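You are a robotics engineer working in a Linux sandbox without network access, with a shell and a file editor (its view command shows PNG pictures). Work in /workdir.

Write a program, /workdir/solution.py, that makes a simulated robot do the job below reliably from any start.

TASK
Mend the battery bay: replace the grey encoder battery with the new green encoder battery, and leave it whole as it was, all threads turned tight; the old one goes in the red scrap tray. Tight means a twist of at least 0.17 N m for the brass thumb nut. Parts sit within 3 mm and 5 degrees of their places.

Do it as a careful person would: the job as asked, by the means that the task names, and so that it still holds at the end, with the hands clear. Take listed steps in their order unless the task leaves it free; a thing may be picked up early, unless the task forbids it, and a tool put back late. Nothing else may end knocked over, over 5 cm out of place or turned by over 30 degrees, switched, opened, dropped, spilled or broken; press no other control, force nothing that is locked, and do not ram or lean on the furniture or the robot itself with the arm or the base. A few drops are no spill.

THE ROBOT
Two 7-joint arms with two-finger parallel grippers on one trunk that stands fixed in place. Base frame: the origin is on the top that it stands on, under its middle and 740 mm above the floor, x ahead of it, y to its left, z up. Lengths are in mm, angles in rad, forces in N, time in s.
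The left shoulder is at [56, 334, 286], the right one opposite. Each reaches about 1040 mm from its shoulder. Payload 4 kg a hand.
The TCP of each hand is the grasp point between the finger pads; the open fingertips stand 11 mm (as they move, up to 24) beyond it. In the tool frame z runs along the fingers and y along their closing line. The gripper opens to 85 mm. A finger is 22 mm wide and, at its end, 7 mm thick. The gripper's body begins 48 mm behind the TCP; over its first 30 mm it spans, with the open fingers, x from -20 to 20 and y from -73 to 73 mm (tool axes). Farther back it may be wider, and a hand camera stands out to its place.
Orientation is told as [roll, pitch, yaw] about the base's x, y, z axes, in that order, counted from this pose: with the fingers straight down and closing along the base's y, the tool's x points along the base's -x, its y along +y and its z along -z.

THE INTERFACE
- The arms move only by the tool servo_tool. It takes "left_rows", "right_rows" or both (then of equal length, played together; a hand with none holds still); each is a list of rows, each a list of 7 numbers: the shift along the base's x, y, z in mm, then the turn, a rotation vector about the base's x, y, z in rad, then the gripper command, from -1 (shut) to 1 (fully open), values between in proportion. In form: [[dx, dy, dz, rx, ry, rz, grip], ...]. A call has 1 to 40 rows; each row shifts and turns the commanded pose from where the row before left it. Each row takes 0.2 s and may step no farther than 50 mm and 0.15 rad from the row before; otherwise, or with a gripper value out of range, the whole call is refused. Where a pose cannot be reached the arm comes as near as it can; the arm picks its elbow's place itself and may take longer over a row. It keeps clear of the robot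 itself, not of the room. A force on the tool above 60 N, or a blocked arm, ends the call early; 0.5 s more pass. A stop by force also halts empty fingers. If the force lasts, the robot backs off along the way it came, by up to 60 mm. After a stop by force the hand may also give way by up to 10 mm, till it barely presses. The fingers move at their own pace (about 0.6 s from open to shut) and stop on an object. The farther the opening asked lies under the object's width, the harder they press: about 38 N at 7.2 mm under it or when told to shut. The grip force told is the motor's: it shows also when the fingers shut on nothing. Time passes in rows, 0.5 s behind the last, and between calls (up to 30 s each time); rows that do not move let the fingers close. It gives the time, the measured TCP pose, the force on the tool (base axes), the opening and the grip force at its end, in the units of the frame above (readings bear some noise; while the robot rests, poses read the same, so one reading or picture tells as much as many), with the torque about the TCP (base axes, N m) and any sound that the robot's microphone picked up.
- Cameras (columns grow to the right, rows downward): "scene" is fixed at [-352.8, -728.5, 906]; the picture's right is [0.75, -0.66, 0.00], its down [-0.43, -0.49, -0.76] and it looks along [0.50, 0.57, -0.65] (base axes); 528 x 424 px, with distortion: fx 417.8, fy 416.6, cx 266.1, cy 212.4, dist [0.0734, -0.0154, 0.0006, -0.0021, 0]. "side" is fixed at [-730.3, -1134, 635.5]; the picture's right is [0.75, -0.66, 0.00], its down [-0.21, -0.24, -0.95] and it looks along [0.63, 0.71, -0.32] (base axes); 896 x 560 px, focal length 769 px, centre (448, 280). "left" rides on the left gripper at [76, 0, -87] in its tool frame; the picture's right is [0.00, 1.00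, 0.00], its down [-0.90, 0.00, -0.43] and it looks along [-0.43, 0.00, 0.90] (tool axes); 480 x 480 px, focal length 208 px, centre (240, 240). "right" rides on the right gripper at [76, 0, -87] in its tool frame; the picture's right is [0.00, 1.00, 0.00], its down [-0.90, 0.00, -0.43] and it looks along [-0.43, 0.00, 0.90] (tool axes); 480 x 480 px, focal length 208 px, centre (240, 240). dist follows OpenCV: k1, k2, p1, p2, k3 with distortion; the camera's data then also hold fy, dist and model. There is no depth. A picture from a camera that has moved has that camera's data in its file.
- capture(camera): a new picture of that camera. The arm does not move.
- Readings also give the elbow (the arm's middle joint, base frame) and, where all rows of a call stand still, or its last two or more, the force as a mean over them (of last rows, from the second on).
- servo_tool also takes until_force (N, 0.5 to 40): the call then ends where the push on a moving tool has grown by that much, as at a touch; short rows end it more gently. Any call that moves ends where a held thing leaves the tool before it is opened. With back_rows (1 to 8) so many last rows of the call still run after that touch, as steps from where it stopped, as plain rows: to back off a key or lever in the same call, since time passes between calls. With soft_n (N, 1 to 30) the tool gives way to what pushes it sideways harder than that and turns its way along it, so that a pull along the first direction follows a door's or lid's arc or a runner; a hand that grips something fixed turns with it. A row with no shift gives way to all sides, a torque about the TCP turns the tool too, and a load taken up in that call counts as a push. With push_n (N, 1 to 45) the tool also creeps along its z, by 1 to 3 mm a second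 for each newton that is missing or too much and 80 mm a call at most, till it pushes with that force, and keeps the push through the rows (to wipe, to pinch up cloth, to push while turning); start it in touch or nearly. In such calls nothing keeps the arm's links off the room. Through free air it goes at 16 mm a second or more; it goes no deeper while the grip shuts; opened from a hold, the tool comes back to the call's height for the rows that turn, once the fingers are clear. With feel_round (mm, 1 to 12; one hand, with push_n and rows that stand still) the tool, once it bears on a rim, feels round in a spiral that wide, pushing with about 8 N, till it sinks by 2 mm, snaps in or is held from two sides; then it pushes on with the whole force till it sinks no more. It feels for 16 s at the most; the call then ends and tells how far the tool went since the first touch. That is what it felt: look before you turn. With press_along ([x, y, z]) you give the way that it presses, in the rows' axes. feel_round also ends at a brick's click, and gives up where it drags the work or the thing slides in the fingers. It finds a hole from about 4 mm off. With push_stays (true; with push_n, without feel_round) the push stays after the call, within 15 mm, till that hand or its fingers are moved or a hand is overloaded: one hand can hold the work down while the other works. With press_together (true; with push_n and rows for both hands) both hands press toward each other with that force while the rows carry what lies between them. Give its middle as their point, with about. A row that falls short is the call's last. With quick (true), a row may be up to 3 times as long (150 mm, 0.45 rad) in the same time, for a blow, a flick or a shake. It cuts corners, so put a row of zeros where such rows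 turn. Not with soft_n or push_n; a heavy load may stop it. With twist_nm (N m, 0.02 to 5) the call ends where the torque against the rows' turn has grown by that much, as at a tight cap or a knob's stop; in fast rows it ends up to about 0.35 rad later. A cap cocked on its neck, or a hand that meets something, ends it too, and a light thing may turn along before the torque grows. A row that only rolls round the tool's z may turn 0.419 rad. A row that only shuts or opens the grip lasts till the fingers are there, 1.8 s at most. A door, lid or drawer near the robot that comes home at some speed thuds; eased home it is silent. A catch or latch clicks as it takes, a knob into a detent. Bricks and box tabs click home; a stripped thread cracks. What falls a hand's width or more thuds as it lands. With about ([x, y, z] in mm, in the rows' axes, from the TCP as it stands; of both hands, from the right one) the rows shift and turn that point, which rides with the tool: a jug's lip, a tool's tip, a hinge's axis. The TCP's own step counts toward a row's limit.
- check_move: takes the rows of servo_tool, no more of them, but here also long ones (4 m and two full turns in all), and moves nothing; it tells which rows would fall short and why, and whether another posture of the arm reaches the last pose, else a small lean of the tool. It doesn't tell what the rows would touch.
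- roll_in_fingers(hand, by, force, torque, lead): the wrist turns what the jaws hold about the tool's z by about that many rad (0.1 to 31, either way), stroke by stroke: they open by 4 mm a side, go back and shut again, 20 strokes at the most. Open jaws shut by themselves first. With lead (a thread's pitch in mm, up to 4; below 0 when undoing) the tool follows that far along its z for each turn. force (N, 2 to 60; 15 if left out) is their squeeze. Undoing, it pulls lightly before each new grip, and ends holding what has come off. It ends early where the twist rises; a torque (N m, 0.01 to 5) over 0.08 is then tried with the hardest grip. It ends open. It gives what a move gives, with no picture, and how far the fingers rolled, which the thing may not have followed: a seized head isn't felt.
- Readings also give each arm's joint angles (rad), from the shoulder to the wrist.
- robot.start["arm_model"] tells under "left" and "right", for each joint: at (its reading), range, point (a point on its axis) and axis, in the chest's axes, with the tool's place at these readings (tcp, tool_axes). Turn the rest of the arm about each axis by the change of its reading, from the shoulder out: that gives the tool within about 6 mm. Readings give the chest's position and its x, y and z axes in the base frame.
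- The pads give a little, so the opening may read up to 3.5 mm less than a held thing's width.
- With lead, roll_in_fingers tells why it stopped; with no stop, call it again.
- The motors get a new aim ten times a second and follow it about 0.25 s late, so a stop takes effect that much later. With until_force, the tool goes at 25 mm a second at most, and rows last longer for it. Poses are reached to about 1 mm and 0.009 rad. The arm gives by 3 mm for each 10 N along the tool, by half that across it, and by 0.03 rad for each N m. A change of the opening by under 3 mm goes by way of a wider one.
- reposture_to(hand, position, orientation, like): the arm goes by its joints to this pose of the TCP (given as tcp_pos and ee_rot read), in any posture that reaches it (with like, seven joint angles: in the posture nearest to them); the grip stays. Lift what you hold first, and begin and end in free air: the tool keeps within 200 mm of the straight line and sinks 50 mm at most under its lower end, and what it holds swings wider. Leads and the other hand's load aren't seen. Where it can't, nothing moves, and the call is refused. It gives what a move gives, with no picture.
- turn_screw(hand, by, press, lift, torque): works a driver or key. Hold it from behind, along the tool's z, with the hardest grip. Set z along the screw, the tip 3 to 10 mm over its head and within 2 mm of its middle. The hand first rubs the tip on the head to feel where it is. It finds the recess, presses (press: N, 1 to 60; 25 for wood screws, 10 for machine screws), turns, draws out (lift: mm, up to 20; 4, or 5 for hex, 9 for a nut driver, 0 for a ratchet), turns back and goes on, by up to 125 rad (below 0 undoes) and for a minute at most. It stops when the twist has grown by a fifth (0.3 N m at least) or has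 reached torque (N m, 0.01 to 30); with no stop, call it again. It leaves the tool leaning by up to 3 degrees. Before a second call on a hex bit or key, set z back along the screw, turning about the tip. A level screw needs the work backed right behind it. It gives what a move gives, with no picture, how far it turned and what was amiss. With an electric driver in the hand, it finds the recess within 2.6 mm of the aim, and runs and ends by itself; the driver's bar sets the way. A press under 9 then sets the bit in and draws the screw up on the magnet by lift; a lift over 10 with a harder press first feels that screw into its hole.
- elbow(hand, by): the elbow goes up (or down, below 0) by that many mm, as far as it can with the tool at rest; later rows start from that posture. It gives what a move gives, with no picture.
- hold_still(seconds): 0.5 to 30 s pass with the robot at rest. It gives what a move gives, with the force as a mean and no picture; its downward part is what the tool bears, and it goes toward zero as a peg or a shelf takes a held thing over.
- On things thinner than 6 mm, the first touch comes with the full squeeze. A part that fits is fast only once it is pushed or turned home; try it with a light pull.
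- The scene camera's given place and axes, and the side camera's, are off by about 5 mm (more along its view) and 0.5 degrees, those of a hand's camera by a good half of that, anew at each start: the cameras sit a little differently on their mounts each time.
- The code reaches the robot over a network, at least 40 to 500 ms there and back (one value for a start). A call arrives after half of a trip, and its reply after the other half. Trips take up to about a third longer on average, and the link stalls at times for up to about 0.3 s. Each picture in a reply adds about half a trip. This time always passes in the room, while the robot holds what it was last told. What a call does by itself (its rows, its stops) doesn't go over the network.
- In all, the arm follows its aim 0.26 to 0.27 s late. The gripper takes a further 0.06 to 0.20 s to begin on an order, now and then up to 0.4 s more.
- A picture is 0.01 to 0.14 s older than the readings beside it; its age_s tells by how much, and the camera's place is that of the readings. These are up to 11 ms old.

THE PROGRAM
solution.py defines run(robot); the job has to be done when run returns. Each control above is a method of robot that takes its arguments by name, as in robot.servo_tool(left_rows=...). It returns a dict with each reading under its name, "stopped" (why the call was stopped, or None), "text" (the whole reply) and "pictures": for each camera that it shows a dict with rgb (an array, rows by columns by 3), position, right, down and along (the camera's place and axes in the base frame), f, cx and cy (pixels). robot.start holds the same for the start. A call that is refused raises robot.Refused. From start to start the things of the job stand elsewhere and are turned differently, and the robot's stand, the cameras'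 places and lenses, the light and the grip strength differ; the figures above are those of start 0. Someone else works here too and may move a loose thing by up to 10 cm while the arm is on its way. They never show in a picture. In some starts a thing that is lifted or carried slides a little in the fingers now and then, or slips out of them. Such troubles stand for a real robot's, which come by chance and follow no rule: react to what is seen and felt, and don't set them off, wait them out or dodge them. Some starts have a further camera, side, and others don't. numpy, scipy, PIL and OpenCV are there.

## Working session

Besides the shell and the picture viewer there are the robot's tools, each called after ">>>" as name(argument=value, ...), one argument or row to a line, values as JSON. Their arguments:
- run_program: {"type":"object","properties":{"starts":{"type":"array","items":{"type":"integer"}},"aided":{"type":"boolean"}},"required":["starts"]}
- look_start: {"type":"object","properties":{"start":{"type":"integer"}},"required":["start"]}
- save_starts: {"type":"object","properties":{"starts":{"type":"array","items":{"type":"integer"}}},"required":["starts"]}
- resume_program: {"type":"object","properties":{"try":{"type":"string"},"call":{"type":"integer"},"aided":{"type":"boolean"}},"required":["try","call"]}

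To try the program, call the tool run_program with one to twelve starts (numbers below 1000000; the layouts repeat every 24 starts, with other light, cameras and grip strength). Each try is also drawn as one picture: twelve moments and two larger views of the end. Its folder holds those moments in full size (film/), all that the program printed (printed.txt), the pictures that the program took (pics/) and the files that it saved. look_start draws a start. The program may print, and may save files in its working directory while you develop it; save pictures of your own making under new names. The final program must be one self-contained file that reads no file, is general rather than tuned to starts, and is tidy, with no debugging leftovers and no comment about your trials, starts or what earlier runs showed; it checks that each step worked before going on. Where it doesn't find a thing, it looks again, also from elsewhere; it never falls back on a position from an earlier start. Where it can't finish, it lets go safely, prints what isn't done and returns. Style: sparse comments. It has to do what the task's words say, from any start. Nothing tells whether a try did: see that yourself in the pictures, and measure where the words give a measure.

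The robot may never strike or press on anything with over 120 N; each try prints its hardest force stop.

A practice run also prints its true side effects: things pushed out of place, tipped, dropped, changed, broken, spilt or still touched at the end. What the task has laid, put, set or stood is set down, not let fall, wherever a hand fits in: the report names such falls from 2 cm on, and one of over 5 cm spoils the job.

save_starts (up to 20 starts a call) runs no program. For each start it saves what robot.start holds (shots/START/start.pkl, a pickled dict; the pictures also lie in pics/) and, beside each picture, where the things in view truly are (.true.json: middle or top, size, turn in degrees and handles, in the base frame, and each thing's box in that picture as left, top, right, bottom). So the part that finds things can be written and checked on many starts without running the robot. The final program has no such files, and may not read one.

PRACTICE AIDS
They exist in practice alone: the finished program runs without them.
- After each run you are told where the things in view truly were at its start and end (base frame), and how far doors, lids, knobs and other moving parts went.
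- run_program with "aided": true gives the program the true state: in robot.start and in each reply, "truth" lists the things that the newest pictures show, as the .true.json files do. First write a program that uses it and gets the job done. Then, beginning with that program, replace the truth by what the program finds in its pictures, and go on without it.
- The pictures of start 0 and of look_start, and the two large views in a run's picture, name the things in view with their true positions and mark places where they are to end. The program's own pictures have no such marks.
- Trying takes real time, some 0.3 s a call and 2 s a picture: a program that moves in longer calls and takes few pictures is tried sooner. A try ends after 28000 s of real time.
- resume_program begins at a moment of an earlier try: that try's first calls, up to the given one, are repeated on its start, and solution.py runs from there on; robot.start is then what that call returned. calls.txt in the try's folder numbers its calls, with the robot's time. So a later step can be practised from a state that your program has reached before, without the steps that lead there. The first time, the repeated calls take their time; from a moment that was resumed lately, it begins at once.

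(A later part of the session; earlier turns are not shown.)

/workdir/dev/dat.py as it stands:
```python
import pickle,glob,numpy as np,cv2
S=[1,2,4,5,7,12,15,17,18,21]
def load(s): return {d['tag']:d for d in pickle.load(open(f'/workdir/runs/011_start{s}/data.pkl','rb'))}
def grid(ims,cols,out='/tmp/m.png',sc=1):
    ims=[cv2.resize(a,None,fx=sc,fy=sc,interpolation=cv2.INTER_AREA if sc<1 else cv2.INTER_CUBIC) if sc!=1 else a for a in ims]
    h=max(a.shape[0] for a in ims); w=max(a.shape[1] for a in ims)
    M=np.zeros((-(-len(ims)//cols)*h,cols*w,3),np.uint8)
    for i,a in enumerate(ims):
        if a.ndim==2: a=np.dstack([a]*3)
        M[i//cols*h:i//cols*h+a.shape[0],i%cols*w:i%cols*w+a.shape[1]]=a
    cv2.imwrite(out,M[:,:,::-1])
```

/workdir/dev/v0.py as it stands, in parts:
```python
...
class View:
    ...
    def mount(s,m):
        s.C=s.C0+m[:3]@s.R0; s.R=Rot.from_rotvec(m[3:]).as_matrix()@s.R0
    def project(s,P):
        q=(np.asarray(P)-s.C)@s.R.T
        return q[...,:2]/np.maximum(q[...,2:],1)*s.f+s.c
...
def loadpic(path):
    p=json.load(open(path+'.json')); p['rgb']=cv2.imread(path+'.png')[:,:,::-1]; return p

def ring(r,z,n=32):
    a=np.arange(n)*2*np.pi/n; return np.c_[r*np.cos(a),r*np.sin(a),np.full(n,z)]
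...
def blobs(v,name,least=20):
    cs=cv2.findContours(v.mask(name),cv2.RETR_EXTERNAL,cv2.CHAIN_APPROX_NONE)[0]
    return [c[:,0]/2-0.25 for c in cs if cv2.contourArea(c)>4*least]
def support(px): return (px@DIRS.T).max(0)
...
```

```bash
cd /workdir/dev; cat > t2.py <<'E'
from dat import *
from v0 import *
def rbox(L,W,z0,z1,r,rt=0):
    a=ring(1,0,16)[:,:2]; out=[]
    for z,rr in ((z0,r),(z1-rt,r),(z1-0.3*rt,r-0.3*rt),(z1,r-rt)):
        for sx in(1,-1):
            for sy in (1,-1): out.append(np.c_[a*rr+[sx*(L/2-r),sy*(W/2-r)],np.full(16,z)])
    return np.vstack(out)
def place(P,x,y,z,yaw): return P@Rot.from_euler('z',yaw,degrees=True).as_matrix().T+[x,y,z]
NUT=np.r_[ring(12.3,0),ring(12.3,16)]
ALL=[]
for s in S:
    D=load(s); bx=165 if s in(5,15,18) else 115
    V={t:View(d['pic']) for t,d in D.items()}
    obs=[]
    for t,v in V.items():
        B=blobs(v,'brass')
        for sg in (1,-1):
            h=support(v.project(NUT+[bx,56*sg,82]))
            e=[np.abs(support(b)-h).mean() for b in B]
            if e and min(e)<10 and t!='s1': obs.append((t,sg,support(B[np.argmin(e)])))
    def res(x,NUT=NUT,V=V,obs=obs,bx=bx):
        out=[]
        for t in V: V[t].mount(np.r_[x[:3],x[3:6]/200])
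        for t,sg,h in obs: out.append((support(V[t].project(NUT+[x[6]+sg*x[8],x[7]+sg*56,82]))+x[9]-h)/0.35)
        return np.r_[np.concatenate(out),x[:3]/[1,1,2],x[3:6]*2]
    x=least_squares(res,[0]*6+[bx+2,1,0,0],loss='cauchy').x; res(x)
    T={t['name']:t for d in D.values() for t in d['truth']}
    ALL.append((s,V,obs,x,T,res))
    if s in(5,21): print(s,x.round(2))
pickle.dump({a[0]:np.r_[a[3][:3],a[3][3:6]/200] for a in ALL},open('mounts.pkl','wb'))
def f(p):
    N=np.r_[ring(p[0],p[1]),ring(p[0],16-p[2]),ring(p[0]-p[2],16)]
    return np.concatenate([a[5](np.r_[a[3][:9],p[3]],N) for a in ALL])
r=least_squares(f,[12,1,1,-0.3],loss='cauchy'); print('nut',r.x.round(2),np.median(abs(r.fun))*.35)
for name,col,p0 in (('green encoder battery','green',[50,29,7,25,3,-0.3]),('scrap tray','red',[120,110,0,25,6,-0.3])):
    ob=[]
    for s,V,_,x,T,_ in ALL:
        t=T[name]
        for tag,v in V.items():
            h=support(v.project(place(rbox(*p0[:5]),*t['centre'][:2],0,t['yaw'])))
            B=blobs(v,col); e=[np.abs(support(b)-h).max() for b in B]
            if e and min(e)<4: ob.append((v,t,support(B[np.argmin(e)])))
    f=lambda p:np.concatenate([(support(v.project(place(rbox(*p[:5],p[4]*(col=='green')),*t['centre'][:2],0,t['yaw'])))+p[5]-h)/.5 for v,t,h in ob])
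    r=least_squares(f,p0,loss='cauchy'); print(name,len(ob),r.x.round(2),np.median(abs(r.fun))*.5)
# top views
def top(v,z,x0,x1,y0,y1,k):
    X,Y=np.meshgrid(np.arange(x1,x0,-1/k),np.arange(y1,y0,-1/k),indexing='ij'); p=v.project(np.dstack([X,Y,X*0+z])).astype(np.float32)
    a=np.clip(cv2.remap(v.img,p[...,0],p[...,1],cv2.INTER_CUBIC)**0.7*200,0,255).astype(np.uint8)
    for x in range(x0,x1,10): a[int((x1-x)*k)-1,::4]=(255,0,0) if x%50 else (255,255,0)
    for y in range(y0,y1,10): a[::4,int((y1-y)*k)-1]=(255,0,0) if y%50 else (255,255,0)
    return a
V={a[0]:a[1] for a in ALL}
grid([top(V[18]['s2'],6,50,250,-100,100,3),top(V[18]['c90'],96,130,200,-40,40,7),top(V[21]['c180'],25,160,230,-90,-10,7),
      top(V[18]['c0'],120,-50,150,-100,100,3),top(V[18]['c90'],120,-50,150,-100,100,3),top(V[18]['n1'],120,-50,150,-100,100,3)],3)
E
python3 t2.py 2>&1 | grep -v Warn
```

```text
  a=np.clip(cv2.remap(v.img,p[...,0],p[...,1],cv2.INTER_CUBIC)**0.7*200,0,255).astype(np.uint8)
  a=np.clip(cv2.remap(v.img,p[...,0],p[...,1],cv2.INTER_CUBIC)**0.7*200,0,255).astype(np.uint8)
5 [-5.6600e+00 -6.7300e+00  2.9300e+00  1.2400e+00 -7.0000e-02 -2.3000e-01
  1.6521e+02  6.6000e-01  1.0000e-01 -8.6000e-01]
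21 [-9.1000e-01 -5.5200e+00  4.4200e+00 -3.5000e-01 -1.8300e+00 -7.9000e-01
  1.1554e+02 -3.2000e-01 -6.0000e-02 -9.5000e-01]
nut [13.32  2.86  1.91 -0.9 ] 0.3057912244267058
green encoder battery 42 [51.61 29.64  9.23 24.87  4.33 -0.23] 0.41113797761309234
scrap tray 19 [125.57 115.34   2.59  22.46  13.06  -1.75] 0.379665239297724
```

View /tmp/m.png

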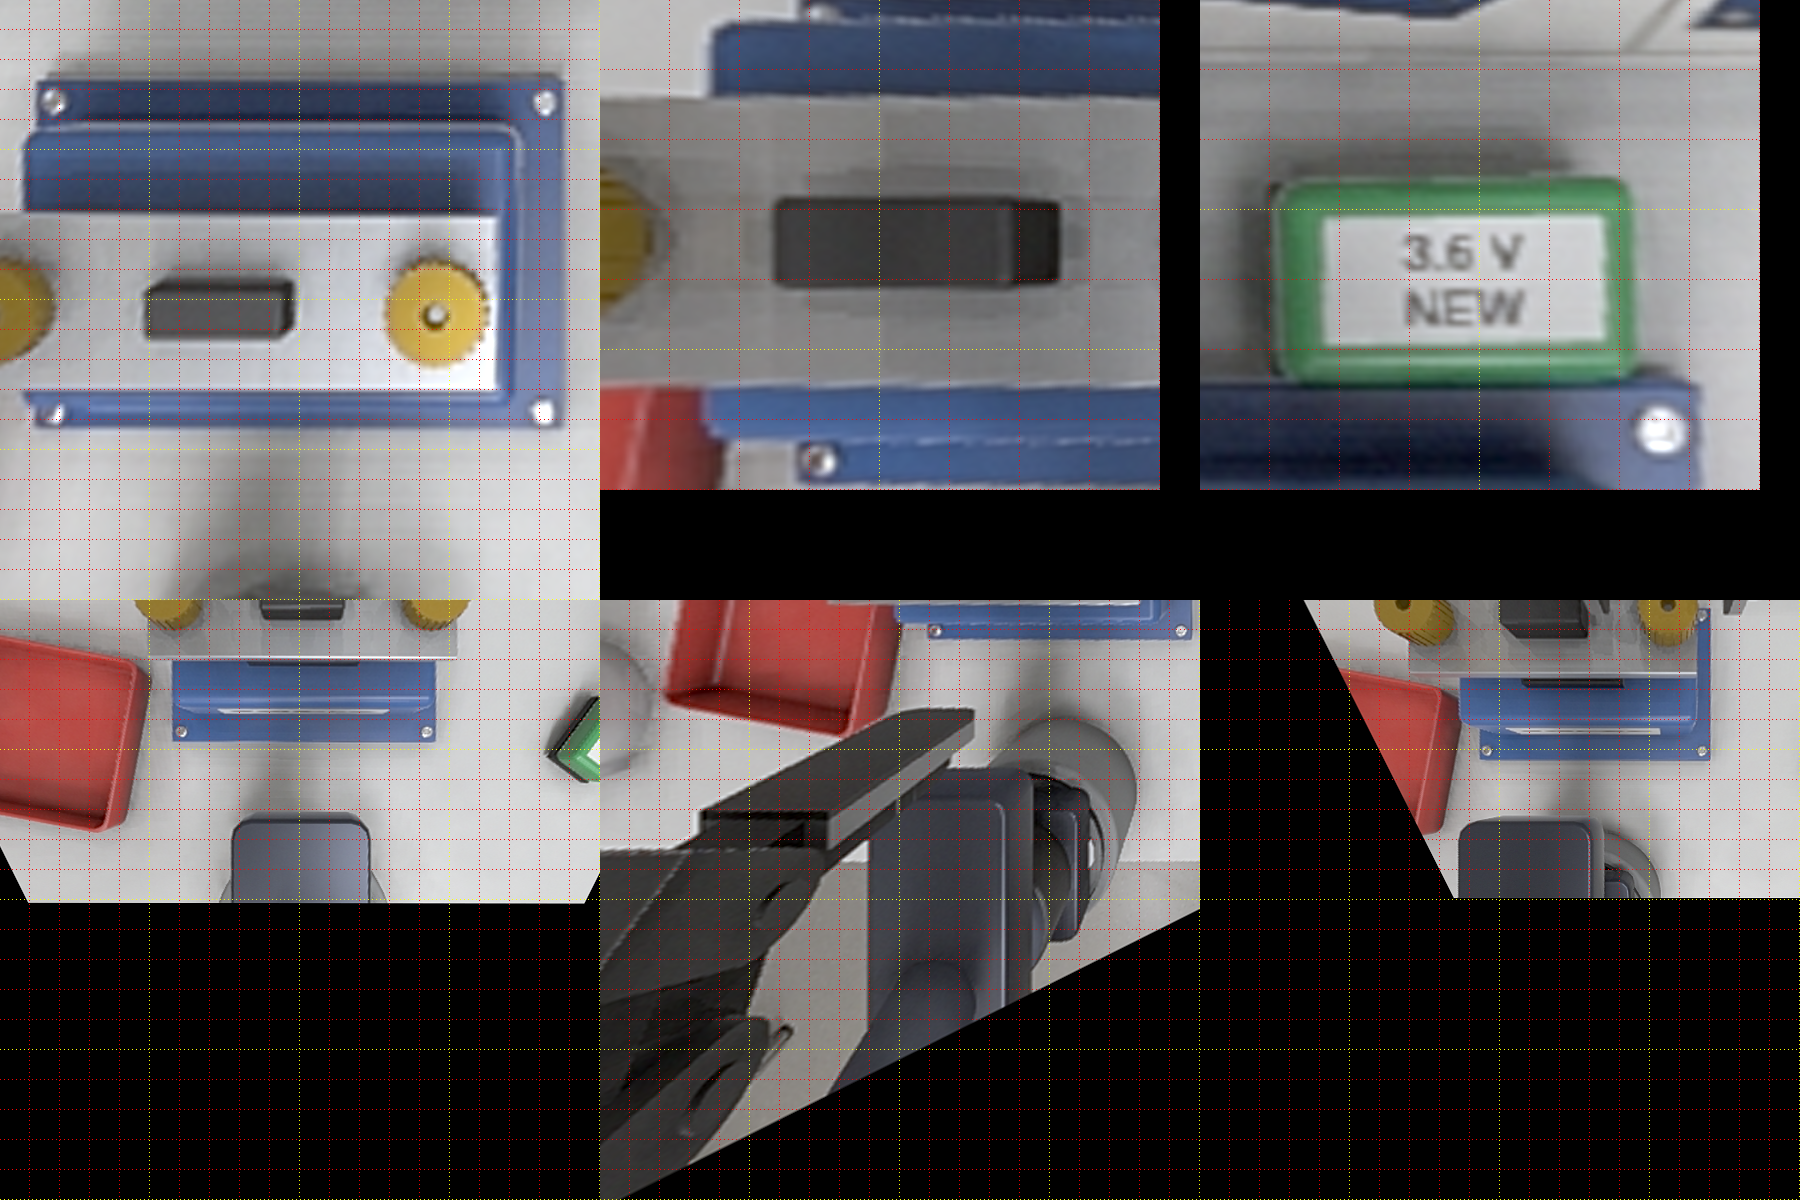

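```bash
cd /workdir/dev
cat > t3.py <<'E'
from dat import *
from v0 import *
def draw(v,a,P,r,c=(255,0,0),k=3):
    for p,rr in zip(P,np.broadcast_to(r,len(P))):
        u=v.project(p)*k; cv2.circle(a,tuple(map(int,u)),int(rr*k*v.f/((p-v.C)@v.R[2])),c,1)
ims=[]
for n,m,w in (('241_side','239_left',85),('244_side','243_left',85),('247_side','246_left',85),('225_side',None,14)):
    v=View(loadpic('../runs/008_start0/pics/'+n)); a=np.clip(cv2.resize(np.maximum(v.img,0)**.5,None,fx=4,fy=4,interpolation=cv2.INTER_CUBIC)*220,0,255).astype(np.uint8)
    yaw={'241':180,'244':90,'247':0,'225':90}[n[:3]]
    R=Rot.from_euler('z',yaw,degrees=True).as_matrix()@np.diag([-1,1,-1]); t=np.array([115,0,150])
    P=np.array([[76,0,-87],[0,w/2+3,11 if w>50 else 24],[0,-w/2-3,11 if w>50 else 24],[0,0,-120],[0,0,-200]]); draw(v,a,P@R.T+t,[15,3,3,38,46],k=4)
    draw(v,a,np.linspace([-5,0,105],[-150,0,720],8),18,(0,255,0),4); draw(v,a,np.array([[15,0,22],[60,-330,50],[60,-330,200],[60,-330,300]]),46,(0,255,0),4)
    ims.append(a[4*90:4*400,4*280:4*530])
grid(ims[:4],4,sc=0.5)
E
python3 t3.py
```

```text
(no output)
```

View /tmp/m.png

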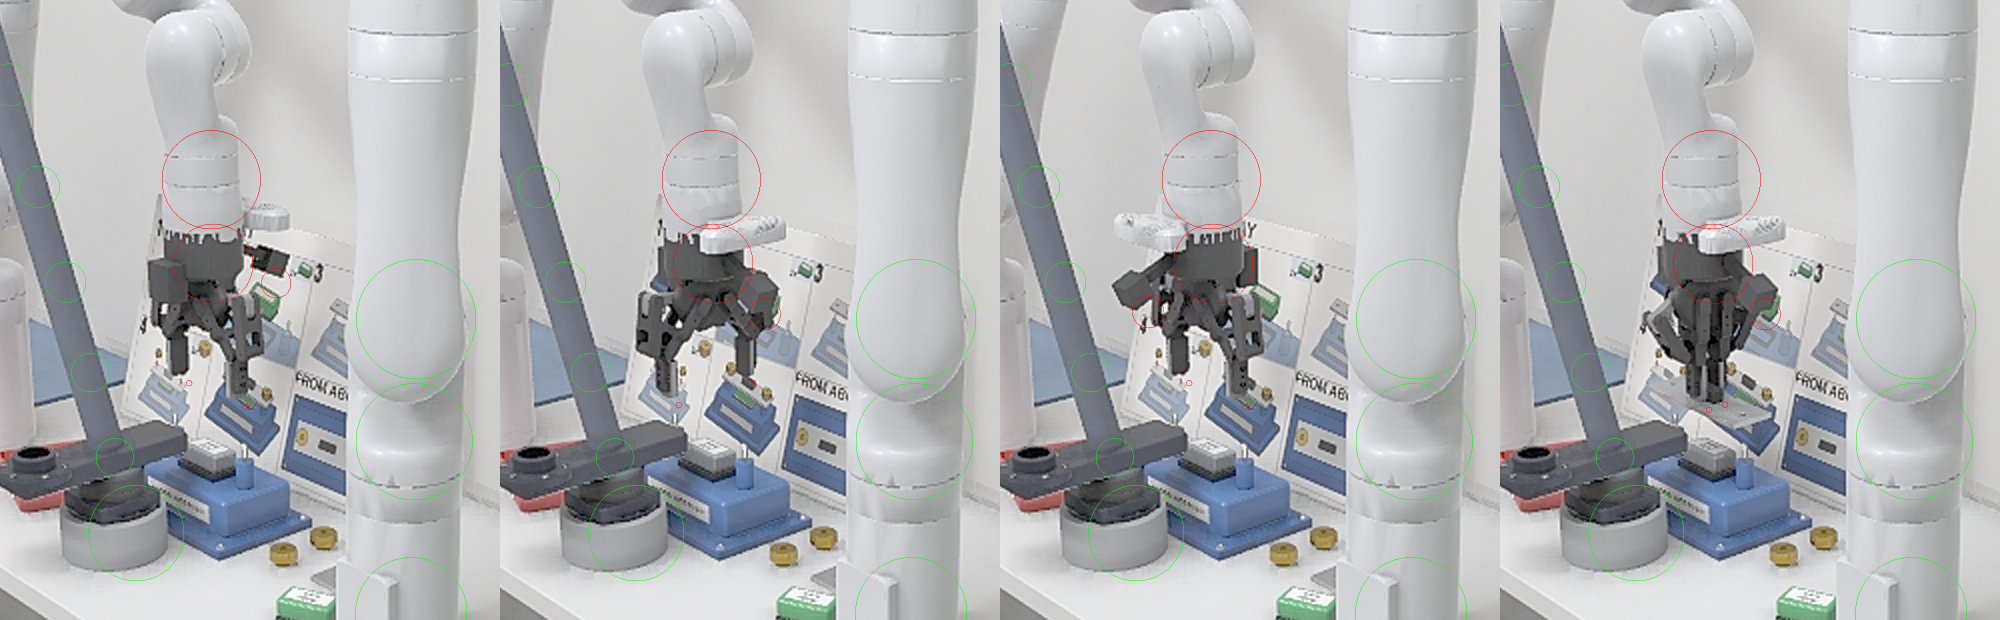

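```bash
cd /workdir/dev
cat > p1_geo.py <<'E'
"""Mend the battery bay: swap the encoder battery, refit the cover and tighten both thumb nuts.

Lengths are in mm and angles in degrees unless named otherwise; poses are 4 x 4 matrices.
"""
import itertools

import cv2
import numpy as np
from numpy.linalg import inv, norm
from scipy.ndimage import map_coordinates
from scipy.optimize import least_squares
from scipy.spatial.transform import Rotation

TIGHT_NM = 0.29
PITCH = 1.0
STUD_SPACING = 112.0
TRAVEL_Z = 152.0
GRIP_DEPTH = 19.0
DOWN = np.diag([-1.0, 1.0, -1.0, 1.0])


class Setback(Exception):
    """A step went wrong in a way that another try may mend."""


class Failure(Exception):
    """The job cannot be finished."""


# ---------------------------------------------------------------- geometry

def frame(place=(0, 0, 0), yaw=0.0, pitch=0.0, roll=0.0):
    pose = np.eye(4)
    pose[:3, :3] = Rotation.from_euler("xyz", [roll, pitch, yaw], degrees=True).as_matrix()
    pose[:3, 3] = place
    return pose


def upright(place, yaw):
    return frame(place, yaw) @ DOWN


def shifted(pose, by):
    return frame(by) @ pose


def raised(pose, by):
    return shifted(pose, (0, 0, by))


def at_height(pose, z):
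    return raised(pose, z - pose[2, 3])


def apply(pose, points):
    return np.asarray(points, float) @ pose[:3, :3].T + pose[:3, 3]


def wrap(angle):
    return (angle + 180) % 360 - 180


def heading(pose):
    return np.degrees(np.arctan2(-pose[0, 1], pose[1, 1]))


def lean(pose):
    return np.degrees(np.arccos(min(1.0, abs(pose[2, 2]))))


def turn_between(a, b):
    return Rotation.from_matrix(b[:3, :3] @ a[:3, :3].T).as_rotvec()


def distance(a, b):
    return norm(a[:3, 3] - b[:3, 3])


def angle(a, b):
    return np.degrees(norm(turn_between(a, b)))


def between(a, b):
    """Closely spaced poses on the straight way from a to b."""
    share = np.linspace(0, 1, 2 + int(max(distance(a, b) / 12, angle(a, b) / 8)))[:, None]
    poses = np.tile(np.eye(4), (len(share), 1, 1))
    poses[:, :3, :3] = Rotation.from_rotvec(share * turn_between(a, b)).as_matrix() @ a[:3, :3]
    poses[:, :3, 3] = a[:3, 3] + share * (b[:3, 3] - a[:3, 3])
    return poses


def ring(radius, z, count=32):
    a = np.arange(count) * 2 * np.pi / count
    return np.c_[radius * np.cos(a), radius * np.sin(a), np.full(count, float(z))]


def rounded(length, width, radius, z):
    return np.vstack([ring(radius, z, 12) + [x * (length / 2 - radius), y * (width / 2 - radius), 0]
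                      for x in (-1, 1) for y in (-1, 1)])


def rectangle_edges(length, width, z, spacing=3.0):
    """Rows of point and direction along a level rectangle."""
    xs = np.linspace(2 - length / 2, length / 2 - 2, int(length / spacing))
    ys = np.linspace(2 - width / 2, width / 2 - 2, int(width / spacing * 1.5))
    return np.array([[x, s * width / 2, z, 1, 0, 0] for s in (-1, 1) for x in xs]
                    + [[s * length / 2, y, z, 0, 1, 0] for s in (-1, 1) for y in ys])


def circle_edges(x, z, radius):
    unit = ring(1, 0, 24)
    return np.c_[unit * radius + [x, 0, z], -unit[:, 1], unit[:, 0], unit[:, 2]]


def box_gap(points, pose, half):
    q = abs((points - pose[:3, 3]) @ pose[:3, :3]) - half
    return norm(np.maximum(q, 0), axis=-1) + np.minimum(q.max(-1), 0)


def rod_gap(points, a, b, radius):
    a, along = np.asarray(a, float), np.subtract(b, a)
    share = np.clip((points - a) @ along / (along @ along), 0, 1)
    return norm(points - a - share[..., None] * along, axis=-1) - radius


def fingertip(opening):
    """How far the fingertips stand beyond the TCP."""
    return np.sqrt(57.15 ** 2 - (opening / 2 - 5.3) ** 2) - 33.0


def hand_balls(opening):
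    """The hand as rows of x, y, z and radius in the tool frame."""
    y, tip = opening / 2, fingertip(opening)
    finger = [(7.5, y + 3.5, tip - 3.5, 3.7), (0, y + 3.5, tip - 3.5, 3.7), (6, y + 5, tip - 13, 5),
              (5, y + 6, tip - 24, 6.5), (4, y + 10, tip - 39, 10), (5, y + 18, tip - 57, 15),
              (8, 52 + y / 4, y / 2.5 - 88, 12), (0, 20, -70, 22)]
    balls = [(a * x, b * y, z, r) for x, y, z, r in finger for a in (-1, 1) for b in (-1, 1)]
    balls += [(0, 0, z, 39) for z in range(-100, -280, -30)] + [(0, 0, -310, 56), (74, 0, -104, 23)]
    return np.array(balls + [(52, y, -150, 18) for y in (-32, 0, 32)])


# ---------------------------------------------------------------- the things

class Thing:
    """A loose thing. Its origin is the middle of the block that the fingers take it by."""
    half = None
    colour = None
    outline = None

    def __init__(self, name):
        self.name = name
        self.pose = None
        self.seated = False

    def boxes(self):
        return [(np.eye(4), self.half)]

    def corners(self):
        """Points spread over the thing's outside."""
        return np.vstack([apply(pose, list(itertools.product(*[np.linspace(-h, h, 2 + int(h / 12)) for h in half])))
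                          for pose, half in self.boxes()])

    def resting(self, pose, floor=0.0):
        return raised(pose, floor - apply(pose, self.corners())[:, 2].min())


class Nut(Thing):
    half = np.array([12.0, 12.0, 8.0])
    colour = "brass"
    outline = np.vstack([ring(12.9, -5), ring(12.9, 6.3), ring(11.3, 8)])

    def __init__(self, name, side):
        super().__init__(name)
        self.seat = frame((side * STUD_SPACING / 2, 0, 90))


class Battery(Thing):
    half = np.array([26.0, 15.0, 12.5])
    outline = np.vstack([rounded(52.4, 30.4, 4.5, -3.3), rounded(52.4, 30.4, 4.5, 8.3),
                         rounded(49.8, 27.8, 3.2, 11.3), rounded(43.8, 21.8, 0.2, 12.7)])

    def __init__(self, name, colour):
        super().__init__(name)
        self.colour = colour
        self.seat = frame((0, 0, 62.5))


class Cover(Thing):
    half = np.array([17.0, 7.0, 7.0])
    seat = frame((0, 0, 89))
    edges = np.vstack([rectangle_edges(140, 46, -7, 4.0), circle_edges(-STUD_SPACING / 2, -7, 3.6),
                       circle_edges(STUD_SPACING / 2, -7, 3.6)])

    def boxes(self):
        return super().boxes() + [(frame((0, 0, -9.5)), np.array([70.0, 23.0, 2.5]))]


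class Tray(Thing):
    half = np.array([60.0, 55.0, 12.5])
    colour = "red"
    floor = 4.0
    outline = np.vstack([rounded(121, 111, 10, -10.5), rounded(121, 111, 10, 11)])

    def boxes(self):
        walls = [(frame((s * 57.5, 0, 0)), np.array([2.5, 55, 12.5])) for s in (-1, 1)]
        walls += [(frame((0, s * 52.5, 0)), np.array([60, 2.5, 12.5])) for s in (-1, 1)]
        return walls


class Leaflet:
    """The leaning card behind the bay; its frame has x into the card and z up its slope."""
    slope = 21.0
    half = np.array([40.0, 230.0, 140.0])

    def __init__(self, x, y, yaw):
        self.foot = frame((x, 0, 0), yaw) @ frame((0, y, 0), pitch=self.slope)
        self.pose = self.foot @ frame((self.half[0], 0, self.half[2]))

    def hides(self, eye, point):
        a, b = apply(inv(self.foot), [eye, point])
        if a[0] * b[0] >= 0:
            return False
        hit = a + (b - a) * a[0] / (a[0] - b[0])
        return abs(hit[1]) < self.half[1] - 15 and hit[2] < 2 * self.half[2]
E
cat > p2_see.py <<'E'


# ---------------------------------------------------------------- seeing

HUES = {"brass": (46, 22, 0.2), "green": (130, 36, 0.13), "red": (2, 16, 0.3), "blue": (222, 22, 0.3)}
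BEARINGS = ring(1, 0, 36)[:, :2]
OUTLINE_INSET_PX = 0.6


def extent(pixels):
    """How far a shape reaches toward each bearing in the picture."""
    return (pixels @ BEARINGS.T).max(0)


def sample(image, pixels):
    return map_coordinates(image, [pixels[..., 1], pixels[..., 0]], order=1)


class View:
    """A white-balanced picture with its camera; mount corrects the camera's given place and axes."""

    def __init__(self, picture, mount):
        self.focal, self.centre = picture["f"], np.array([picture["cx"], picture["cy"]])
        self.given_eye = np.array(picture["position"], float)
        self.given_axes = np.array([picture["right"], picture["down"], picture["along"]], float)
        self.remount(mount)
        rgb = picture["rgb"].astype(np.float32)
        some = rgb[::4, ::4].reshape(-1, 3)
        low, high = np.percentile(some.min(1), [70, 94])
        white = np.maximum(np.median(some[(some.min(1) >= low) & (some.min(1) <= high)], 0), 1)
        self.rgb = np.minimum(rgb / white, 250 / white.max())
        self.grey = self.rgb.mean(2)
        fine = cv2.resize(cv2.GaussianBlur(self.rgb, (0, 0), 0.7), None, fx=2, fy=2)
        self.hsv = cv2.split(cv2.cvtColor(fine, cv2.COLOR_RGB2HSV))

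    def remount(self, mount):
        self.eye = self.given_eye + mount[:3] @ self.given_axes
        self.axes = Rotation.from_rotvec(mount[3:], degrees=True).as_matrix() @ self.given_axes

    def project(self, points):
        q = (np.asarray(points) - self.eye) @ self.axes.T
        return q[..., :2] / np.maximum(q[..., 2:], 1) * self.focal + self.centre

    def level_point(self, pixel, z):
        ray = np.append((pixel - self.centre) / self.focal, 1) @ self.axes
        return self.eye + ray * (z - self.eye[2]) / min(ray[2], -1e-3)

    def mask(self, colour):
        """Where the colour is, at twice the picture's size, cut at half its local strength."""
        hue, saturation, value = self.hsv
        if colour == "black":
            around = cv2.morphologyEx(value, cv2.MORPH_CLOSE, np.ones((71, 71), np.uint8))
            found = (value < 0.55 * around) & (saturation * value < 0.07)
        else:
            middle, spread, least = HUES[colour]
            chroma = saturation * value * (abs(wrap(hue - middle)) < spread)
            peak = cv2.dilate(chroma, np.ones((7, 7), np.uint8))
            found = (chroma > 0.45 * peak) & (saturation > least) & (chroma > 0.07)
        return cv2.morphologyEx(found.astype(np.uint8), cv2.MORPH_OPEN, np.ones((3, 3), np.uint8))

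    def blobs(self, colour):
        mask = cv2.morphologyEx(self.mask(colour), cv2.MORPH_CLOSE, np.ones((5, 5), np.uint8))
        contours = cv2.findContours(mask, cv2.RETR_EXTERNAL, cv2.CHAIN_APPROX_NONE)[0]
        return [c[:, 0] / 2 - 0.25 for c in contours if cv2.contourArea(c) > 100]

    def slopes(self, blur):
        level = cv2.GaussianBlur(np.log(self.grey + 0.15), (0, 0), blur)
        return [cv2.Sobel(level, cv2.CV_32F, *order) * blur / 8 for order in ((1, 0), (0, 1))]

    def edge_pixels(self, edges, poses):
        """Pixels and normals of a model's edges, for one pose or a stack of them."""
        turn = np.swapaxes(poses[..., :3, :3], -1, -2)
        points = edges[:, :3] @ turn + poses[..., None, :3, 3]
        pixels = self.project(points)
        along = self.project(points + edges[:, 3:] @ turn) - pixels
        return pixels, along[..., ::-1] * [1, -1] / (norm(along, axis=-1, keepdims=True) + 1e-9)


def blob_middle(blob):
    return (blob.min(0) + blob.max(0)) / 2


def outline_error(view, thing, pose, reach):
    return extent(view.project(apply(pose, thing.outline))) - OUTLINE_INSET_PX - reach


def slid(pose, x, y, yaw, z=0.0):
    """The pose shifted and turned about the vertical through it."""
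    return frame(pose[:3, 3] + [x, y, z], yaw) @ shifted(pose, -pose[:3, 3])


def fit_outline(view, thing, blob, pose_of, spread):
    """Fit a thing's outline to a blob; gives the pose and the share of the outline that agrees."""
    reach = extent(blob)
    fit = least_squares(lambda x: np.r_[outline_error(view, thing, pose_of(*x), reach), x / spread],
                        np.zeros(len(spread)), loss="soft_l1")
    fit = least_squares(lambda x: np.r_[outline_error(view, thing, pose_of(*x), reach), x / spread],
                        fit.x, loss="cauchy", f_scale=0.6)
    return pose_of(*fit.x), np.exp(-(fit.fun[:len(reach)] / 1.8) ** 2).mean()


def edge_scores(view, edges, poses, blur=1.5):
    pixels, normals = view.edge_pixels(edges, np.array(poses))
    gx, gy = (sample(g, pixels) for g in view.slopes(blur))
    across = abs(gx * normals[..., 0] + gy * normals[..., 1])
    along = abs(gx * normals[..., 1] - gy * normals[..., 0])
    return ((across - along) / (np.hypot(gx, gy) + 0.04)).mean(-1)


def fit_edges(view, edges, pose_of, spread, start=None):
    """Pull a model's edges onto the picture's; gives the pose and the share of them that agrees."""
    x = np.zeros(len(spread)) if start is None else np.array(start, float)
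    gx, gy = view.slopes(0.8)
    for span in (4.0, 2.5, 2.5):
        pixels, normals = view.edge_pixels(edges, pose_of(*x))
        steps = np.arange(-span, span + 0.1, 0.25)
        probes = pixels[:, None] + steps[:, None] * normals[:, None]
        strength = abs(sample(gx, probes) * normals[:, :1] + sample(gy, probes) * normals[:, 1:])
        strength = cv2.GaussianBlur(strength, (7, 1), 1.5)
        offset = steps[strength.argmax(1)]
        clear = (strength.max(1) > 0.015) & (abs(offset) < span)
        found = pixels + offset[:, None] * normals

        def error(x):
            miss = ((view.edge_pixels(edges, pose_of(*x))[0] - found) * normals).sum(1)
            return np.r_[miss[clear], x / spread]

        fit = least_squares(error, x, loss="cauchy", f_scale=0.5)
        x = fit.x
    return pose_of(*x), (abs(fit.fun[:-len(x)]) < 1.0).sum() / len(edges)


def level_guesses(place, span, step, yaws):
    shifts = np.arange(-span, span + 0.1, step)
    offsets = np.array([(x, y, 0) for x in shifts for y in shifts])
    poses = np.repeat([frame(place, yaw) for yaw in yaws], len(offsets), 0)
    poses[:, :3, 3] += np.tile(offsets, (len(yaws), 1))
    return poses


def sight_coloured(view, thing, allowed):
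    """Every fair match of a coloured thing that stands on the table, as (agreement, pose)."""
    found = []
    for blob in view.blobs(thing.colour):
        place = view.level_point(blob_middle(blob), thing.half[2])
        if not allowed(place):
            continue
        guess = min((frame(place, yaw) for yaw in ([0] if isinstance(thing, Nut) else range(0, 180, 15))),
                    key=lambda pose: outline_error(view, thing, pose, extent(blob)).std())
        spread = [50, 50, 0.01 if isinstance(thing, Nut) else 90]
        pose, agreement = fit_outline(view, thing, blob, lambda *x: slid(guess, *x), spread)
        if agreement > 0.4:
            found.append((agreement, pose))
    return found


def sight_cover(view, cover, allowed):
    found = []
    for blob in view.blobs("black"):
        place = view.level_point(blob_middle(blob), cover.resting(np.eye(4))[2, 3])
        size = np.ptp(blob, axis=0).max() * ((place - view.eye) @ view.axes[2]) / view.focal
        if not (allowed(place) and 20 < size < 60):
            continue
        guesses = level_guesses(place, 3, 1.5, range(0, 180, 3))
        guess = guesses[edge_scores(view, cover.edges, guesses).argmax()]
        pose, agreement = fit_edges(view, cover.edges, lambda *x: slid(guess, *x), [20, 20, 20])
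        if agreement > 0.45:
            found.append((agreement, pose))
    return found


def label_sense(view, pose):
    """Positive where the label's lighter upper line lies toward the battery's y axis."""
    x, y = np.meshgrid(np.arange(-15, 15.1, 0.5), np.arange(-7.25, 7.3, 0.5))
    patch = sample(view.grey, view.project(apply(pose, np.dstack([x, y, np.full_like(x, Battery.half[2])]))))
    paper = np.median(patch[:, abs(x[0]) > 12], axis=1)[:, None]
    ink = np.clip(0.96 - patch / np.maximum(paper, 1e-3), 0, 1) * (abs(x) < 11)
    return -(ink * np.sign(y)).sum() / (ink.sum() + 5)


def sight_bay(view, allowed):
    """The bay's frame from its two nuts: x along the studs, y away from the robot."""
    nut = Nut("nut", 1)
    places = []
    for blob in view.blobs("brass"):
        place = view.level_point(blob_middle(blob), nut.seat[2, 3])
        if allowed(place) and abs(outline_error(view, nut, frame(place), extent(blob))).mean() < 2:
            places.append(place * [1, 1, 0])
    blue = view.mask("blue").astype(np.float32)
    for a, b in itertools.permutations(places, 2):
        if a[1] > b[1] and abs(norm(a - b) - STUD_SPACING) < 9:
            bay = frame((a + b) / 2, np.degrees(np.arctan2(b[1] - a[1], b[0] - a[0])))
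            if sample(blue, 2 * view.project(apply(bay, rectangle_edges(160, 100, 5)[:, :3]))).mean() > 0.3:
                return bay
    return None


def calibrate(views, bay, nuts):
    """Solve the camera's mount and the bay's frame together from several views of the seated nuts."""
    sightings = []
    for view in views:
        reaches = [extent(blob) for blob in view.blobs("brass")]
        for nut in nuts if reaches else []:
            errors = [outline_error(view, nut, bay @ nut.seat, reach) for reach in reaches]
            best = np.argmin([abs(error).mean() for error in errors])
            if abs(errors[best]).mean() < 22 and abs(errors[best].mean()) < 2.5:
                sightings.append((view, nut, reaches[best]))
    if len(sightings) < 6:
        raise Setback("the thumb nuts were not seen well enough")

    def error(x):
        for view in views:
            view.remount(x[:6])
        pose = slid(bay, *x[6:9])
        misses = [outline_error(view, nut, pose @ nut.seat, reach) + x[9] for view, nut, reach in sightings]
        return np.r_[np.concatenate(misses), x[:3] / 10, x[3:6] * 2]

    fit = least_squares(error, np.zeros(10), loss="soft_l1")
    fit = least_squares(error, fit.x, loss="cauchy", f_scale=0.4)
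    if np.median(abs(error(fit.x))) > 0.7:
        raise Setback("the views of the thumb nuts do not agree")
    return fit.x[:6], slid(bay, *fit.x[6:9])


def sight_leaflet(views):
    """Find the leaning plane on which the views show the same print."""
    prints = []
    for view in views:
        detail = cv2.GaussianBlur(view.grey, (0, 0), 1.2) - cv2.GaussianBlur(view.grey, (0, 0), 5)
        detail[int(view.centre[1]) + 15:] = 0
        prints.append(np.tanh(detail / 0.06))
    ys = np.arange(-360, 361, 4.0)
    grid = np.dstack(np.meshgrid([0.0], ys, np.arange(10, 230, 5.0))).reshape(len(ys), 3, -1).swapaxes(1, 2)

    def match(x, yaw):
        points = apply(Leaflet(x, 0, yaw).foot, grid)
        seen = [sample(image, view.project(points)) for image, view in zip(prints, views)]
        return sum(a * b for a, b in itertools.combinations(seen, 2)).mean(1)

    x, yaw = max(itertools.product(range(140, 330, 4), range(-12, 13, 2)), key=lambda c: match(*c).sum())
    x, yaw = max(itertools.product(x + np.arange(-3, 4), yaw + np.arange(-2, 2.1, 0.5)), key=lambda c: match(*c).sum())
    columns = match(x, yaw)
    window = np.convolve(np.clip(columns, -0.05, 0.1), np.ones(101), "same")
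    return Leaflet(x, ys[window > 0.98 * window.max()].mean(), yaw)
E
cat > t4.py <<'E'
from dat import *
import time
exec(open('p1_geo.py').read()+open('p2_see.py').read())
nuts=[Nut('a',1),Nut('b',-1)]
for s in S:
    D=load(s); T={t['name']:t for d in D.values() for t in d['truth']}
    V={t:View(d['pic'],np.zeros(6)) for t,d in D.items()}
    ok=lambda p:-70<p[0]<330 and abs(p[1])<400
    bays=[sight_bay(V[t],ok) for t in('s1','s2')]
    m,bay=calibrate([V[t] for t in('s2','c180','c90','c0')],bays[1],nuts)
    for v in V.values(): v.remount(m)
    t0=time.time()
    out=[]
    for sl in (18,20,22,24):
        Leaflet.slope=sl; L=sight_leaflet([V[t] for t in('s1','s2','c180')]); t=T['battery leaflet']
        out.append((np.r_[L.foot[:2,3]-t['centre'][:2],heading(L.foot)-t['yaw']-90]).round().tolist())
    print(s,[b is not None for b in bays],bay[:2,3].round(1),round(heading(bay),2),'leaf',out,round((time.time()-t0)/4,1))
    g=T['green encoder battery']; o=[]
    for tag,v in V.items():
        for a,p in sight_coloured(v,Battery('g','green'),lambda p:ok(p) and not L.hides(v.eye,p)):
            dy=wrap(heading(p)-g['yaw']); ls=label_sense(v,p)*(1 if abs(dy)<90 else -1)
            o.append(f"{tag}:{a:.2f},{norm(p[:2,3]-g['centre'][:2]):.1f},{wrap(2*dy)/2:.0f},L{ls:.2f}")
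    print('    ',*o)
E
python3 t4.py
```

```text
1 [False, True] [ 1.151e+02 -1.000e-01] -89.86 leaf [[-59.0, -23.0, 0.0], [-61.0, -29.0, 0.0], [-63.0, -29.0, 0.0], [-66.0, -35.0, 0.0]] 0.8
     s1:0.85,2.8,-0,L0.51 s2:0.82,1.8,-1,L0.48 c180:0.83,1.6,-1,L0.40 g:0.98,0.8,0,L0.25
2 [False, True] [115.6   0. ] -90.26 leaf [[-62.0, 1.0, 0.0], [-78.0, 99.0, 4.0], [-78.0, 91.0, 4.0], [-80.0, 61.0, 4.0]] 0.8
     s1:0.87,3.1,-9,L0.24 s2:0.98,0.6,0,L0.26 c180:0.80,1.4,7,L0.17 c90:0.94,0.9,-0,L0.18 c0:0.90,1.1,-1,L0.19 n0:0.73,2.5,-1,L0.19 n1:0.89,0.9,-1,L0.20 g:0.98,0.8,-0,L0.18
4 [True, True] [115.1   0.6] -90.09 leaf [[-61.0, 1.0, 0.0], [-62.0, 5.0, -0.0], [-64.0, 1.0, 0.0], [-65.0, 5.0, -0.0]] 0.8
     s1:0.42,8.5,-47,L0.31 s2:0.96,0.7,2,L0.15 c180:0.90,0.8,1,L0.18 c90:0.97,1.3,1,L0.19 c0:0.89,1.7,1,L0.17 n0:0.90,2.5,1,L0.19 n1:0.95,1.3,1,L0.20 g:0.99,0.8,1,L0.21
5 [True, True] [165.1   0.7] -90.21 leaf [[-61.0, 11.0, -0.0], [-63.0, 9.0, 0.0], [-66.0, 11.0, -0.0], [-85.0, 72.0, 6.0]] 0.8
     s1:0.86,3.2,1,L0.25 s2:0.95,1.2,1,L0.19 c180:0.97,2.4,1,L0.22 n1:0.62,2.7,0,L-0.63 g:0.95,1.7,0,L0.20
7 [False, True] [114.8  -0.3] -89.99 leaf [[-62.0, -14.0, -0.0], [-65.0, -20.0, -0.0], [-68.0, -18.0, -2.0], [-70.0, -17.0, -2.0]] 0.7
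     s1:0.83,2.4,-2,L0.42 s2:0.87,1.0,-2,L0.19 c180:0.83,1.2,-1,L0.23 n1:0.45,11.6,-33,L-0.56 g:0.94,0.5,-0,L0.26
12 [True, True] [ 1.149e+02 -1.000e-01] -90.2 leaf [[-61.0, 5.0, -1.0], [-64.0, 5.0, -1.0], [-66.0, 3.0, -1.0], [-65.0, 1.0, -1.0]] 0.8
     s1:0.96,2.1,1,L0.24 s2:0.98,1.9,-1,L0.28 c180:0.96,1.4,1,L0.18 c90:0.97,1.5,0,L0.18 c0:0.92,0.7,-0,L0.20 g:0.99,0.9,-0,L0.15
15 [True, True] [165.   -0.4] -90.56 leaf [[-60.0, -2.0, -1.0], [-64.0, -2.0, -0.0], [-64.0, -4.0, -0.0], [-67.0, -4.0, -0.0]] 0.9
     s1:0.80,5.0,-2,L0.23 s2:0.95,2.0,-0,L0.24 c180:0.58,8.4,-3,L-0.92 c90:0.89,1.3,-1,L0.25 c0:0.93,1.3,-2,L0.17 n0:0.80,2.4,-2,L0.21 n1:0.97,1.0,-1,L0.21 g:0.98,1.1,-1,L0.28
17 [True, True] [115.3  -0.7] -90.34 leaf [[-62.0, 12.0, -0.0], [-64.0, 2.0, -1.0], [-69.0, 0.0, 0.0], [-76.0, -8.0, 2.0]] 0.7
     s1:0.97,2.5,-2,L0.21 s2:0.99,2.2,1,L0.25 c180:0.98,1.5,-0,L0.23 c0:0.97,1.5,-1,L0.24 n1:0.97,1.0,-1,L0.23 g:0.99,0.7,-1,L0.24
18 [True, True] [1.657e+02 1.000e-01] -90.31 leaf [[-58.0, 14.0, 0.0], [-61.0, 16.0, 0.0], [-64.0, 20.0, -0.0], [-65.0, 14.0, 1.0]] 0.9
     s1:0.97,1.6,1,L0.24 s2:0.98,0.6,-0,L0.18 c180:0.97,1.4,1,L0.20 c0:0.98,2.4,-0,L0.19 n1:0.95,2.2,-0,L0.19 g:0.99,0.2,0,L0.17
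21 [True, True] [115.6  -0.4] -89.79 leaf [[-58.0, 0.0, 0.0], [-60.0, 0.0, 1.0], [-62.0, 2.0, 0.0], [-63.0, -2.0, 1.0]] 0.8
     s1:0.99,0.9,2,L0.33 s2:0.94,0.5,0,L0.25 c180:0.98,0.3,0,L0.17 c90:0.96,0.8,-1,L0.13 c0:0.67,1.4,1,L0.20 n0:0.44,19.5,-7,L0.13 n1:0.48,18.5,-1,L-0.05 g:0.99,0.9,0,L0.31
```

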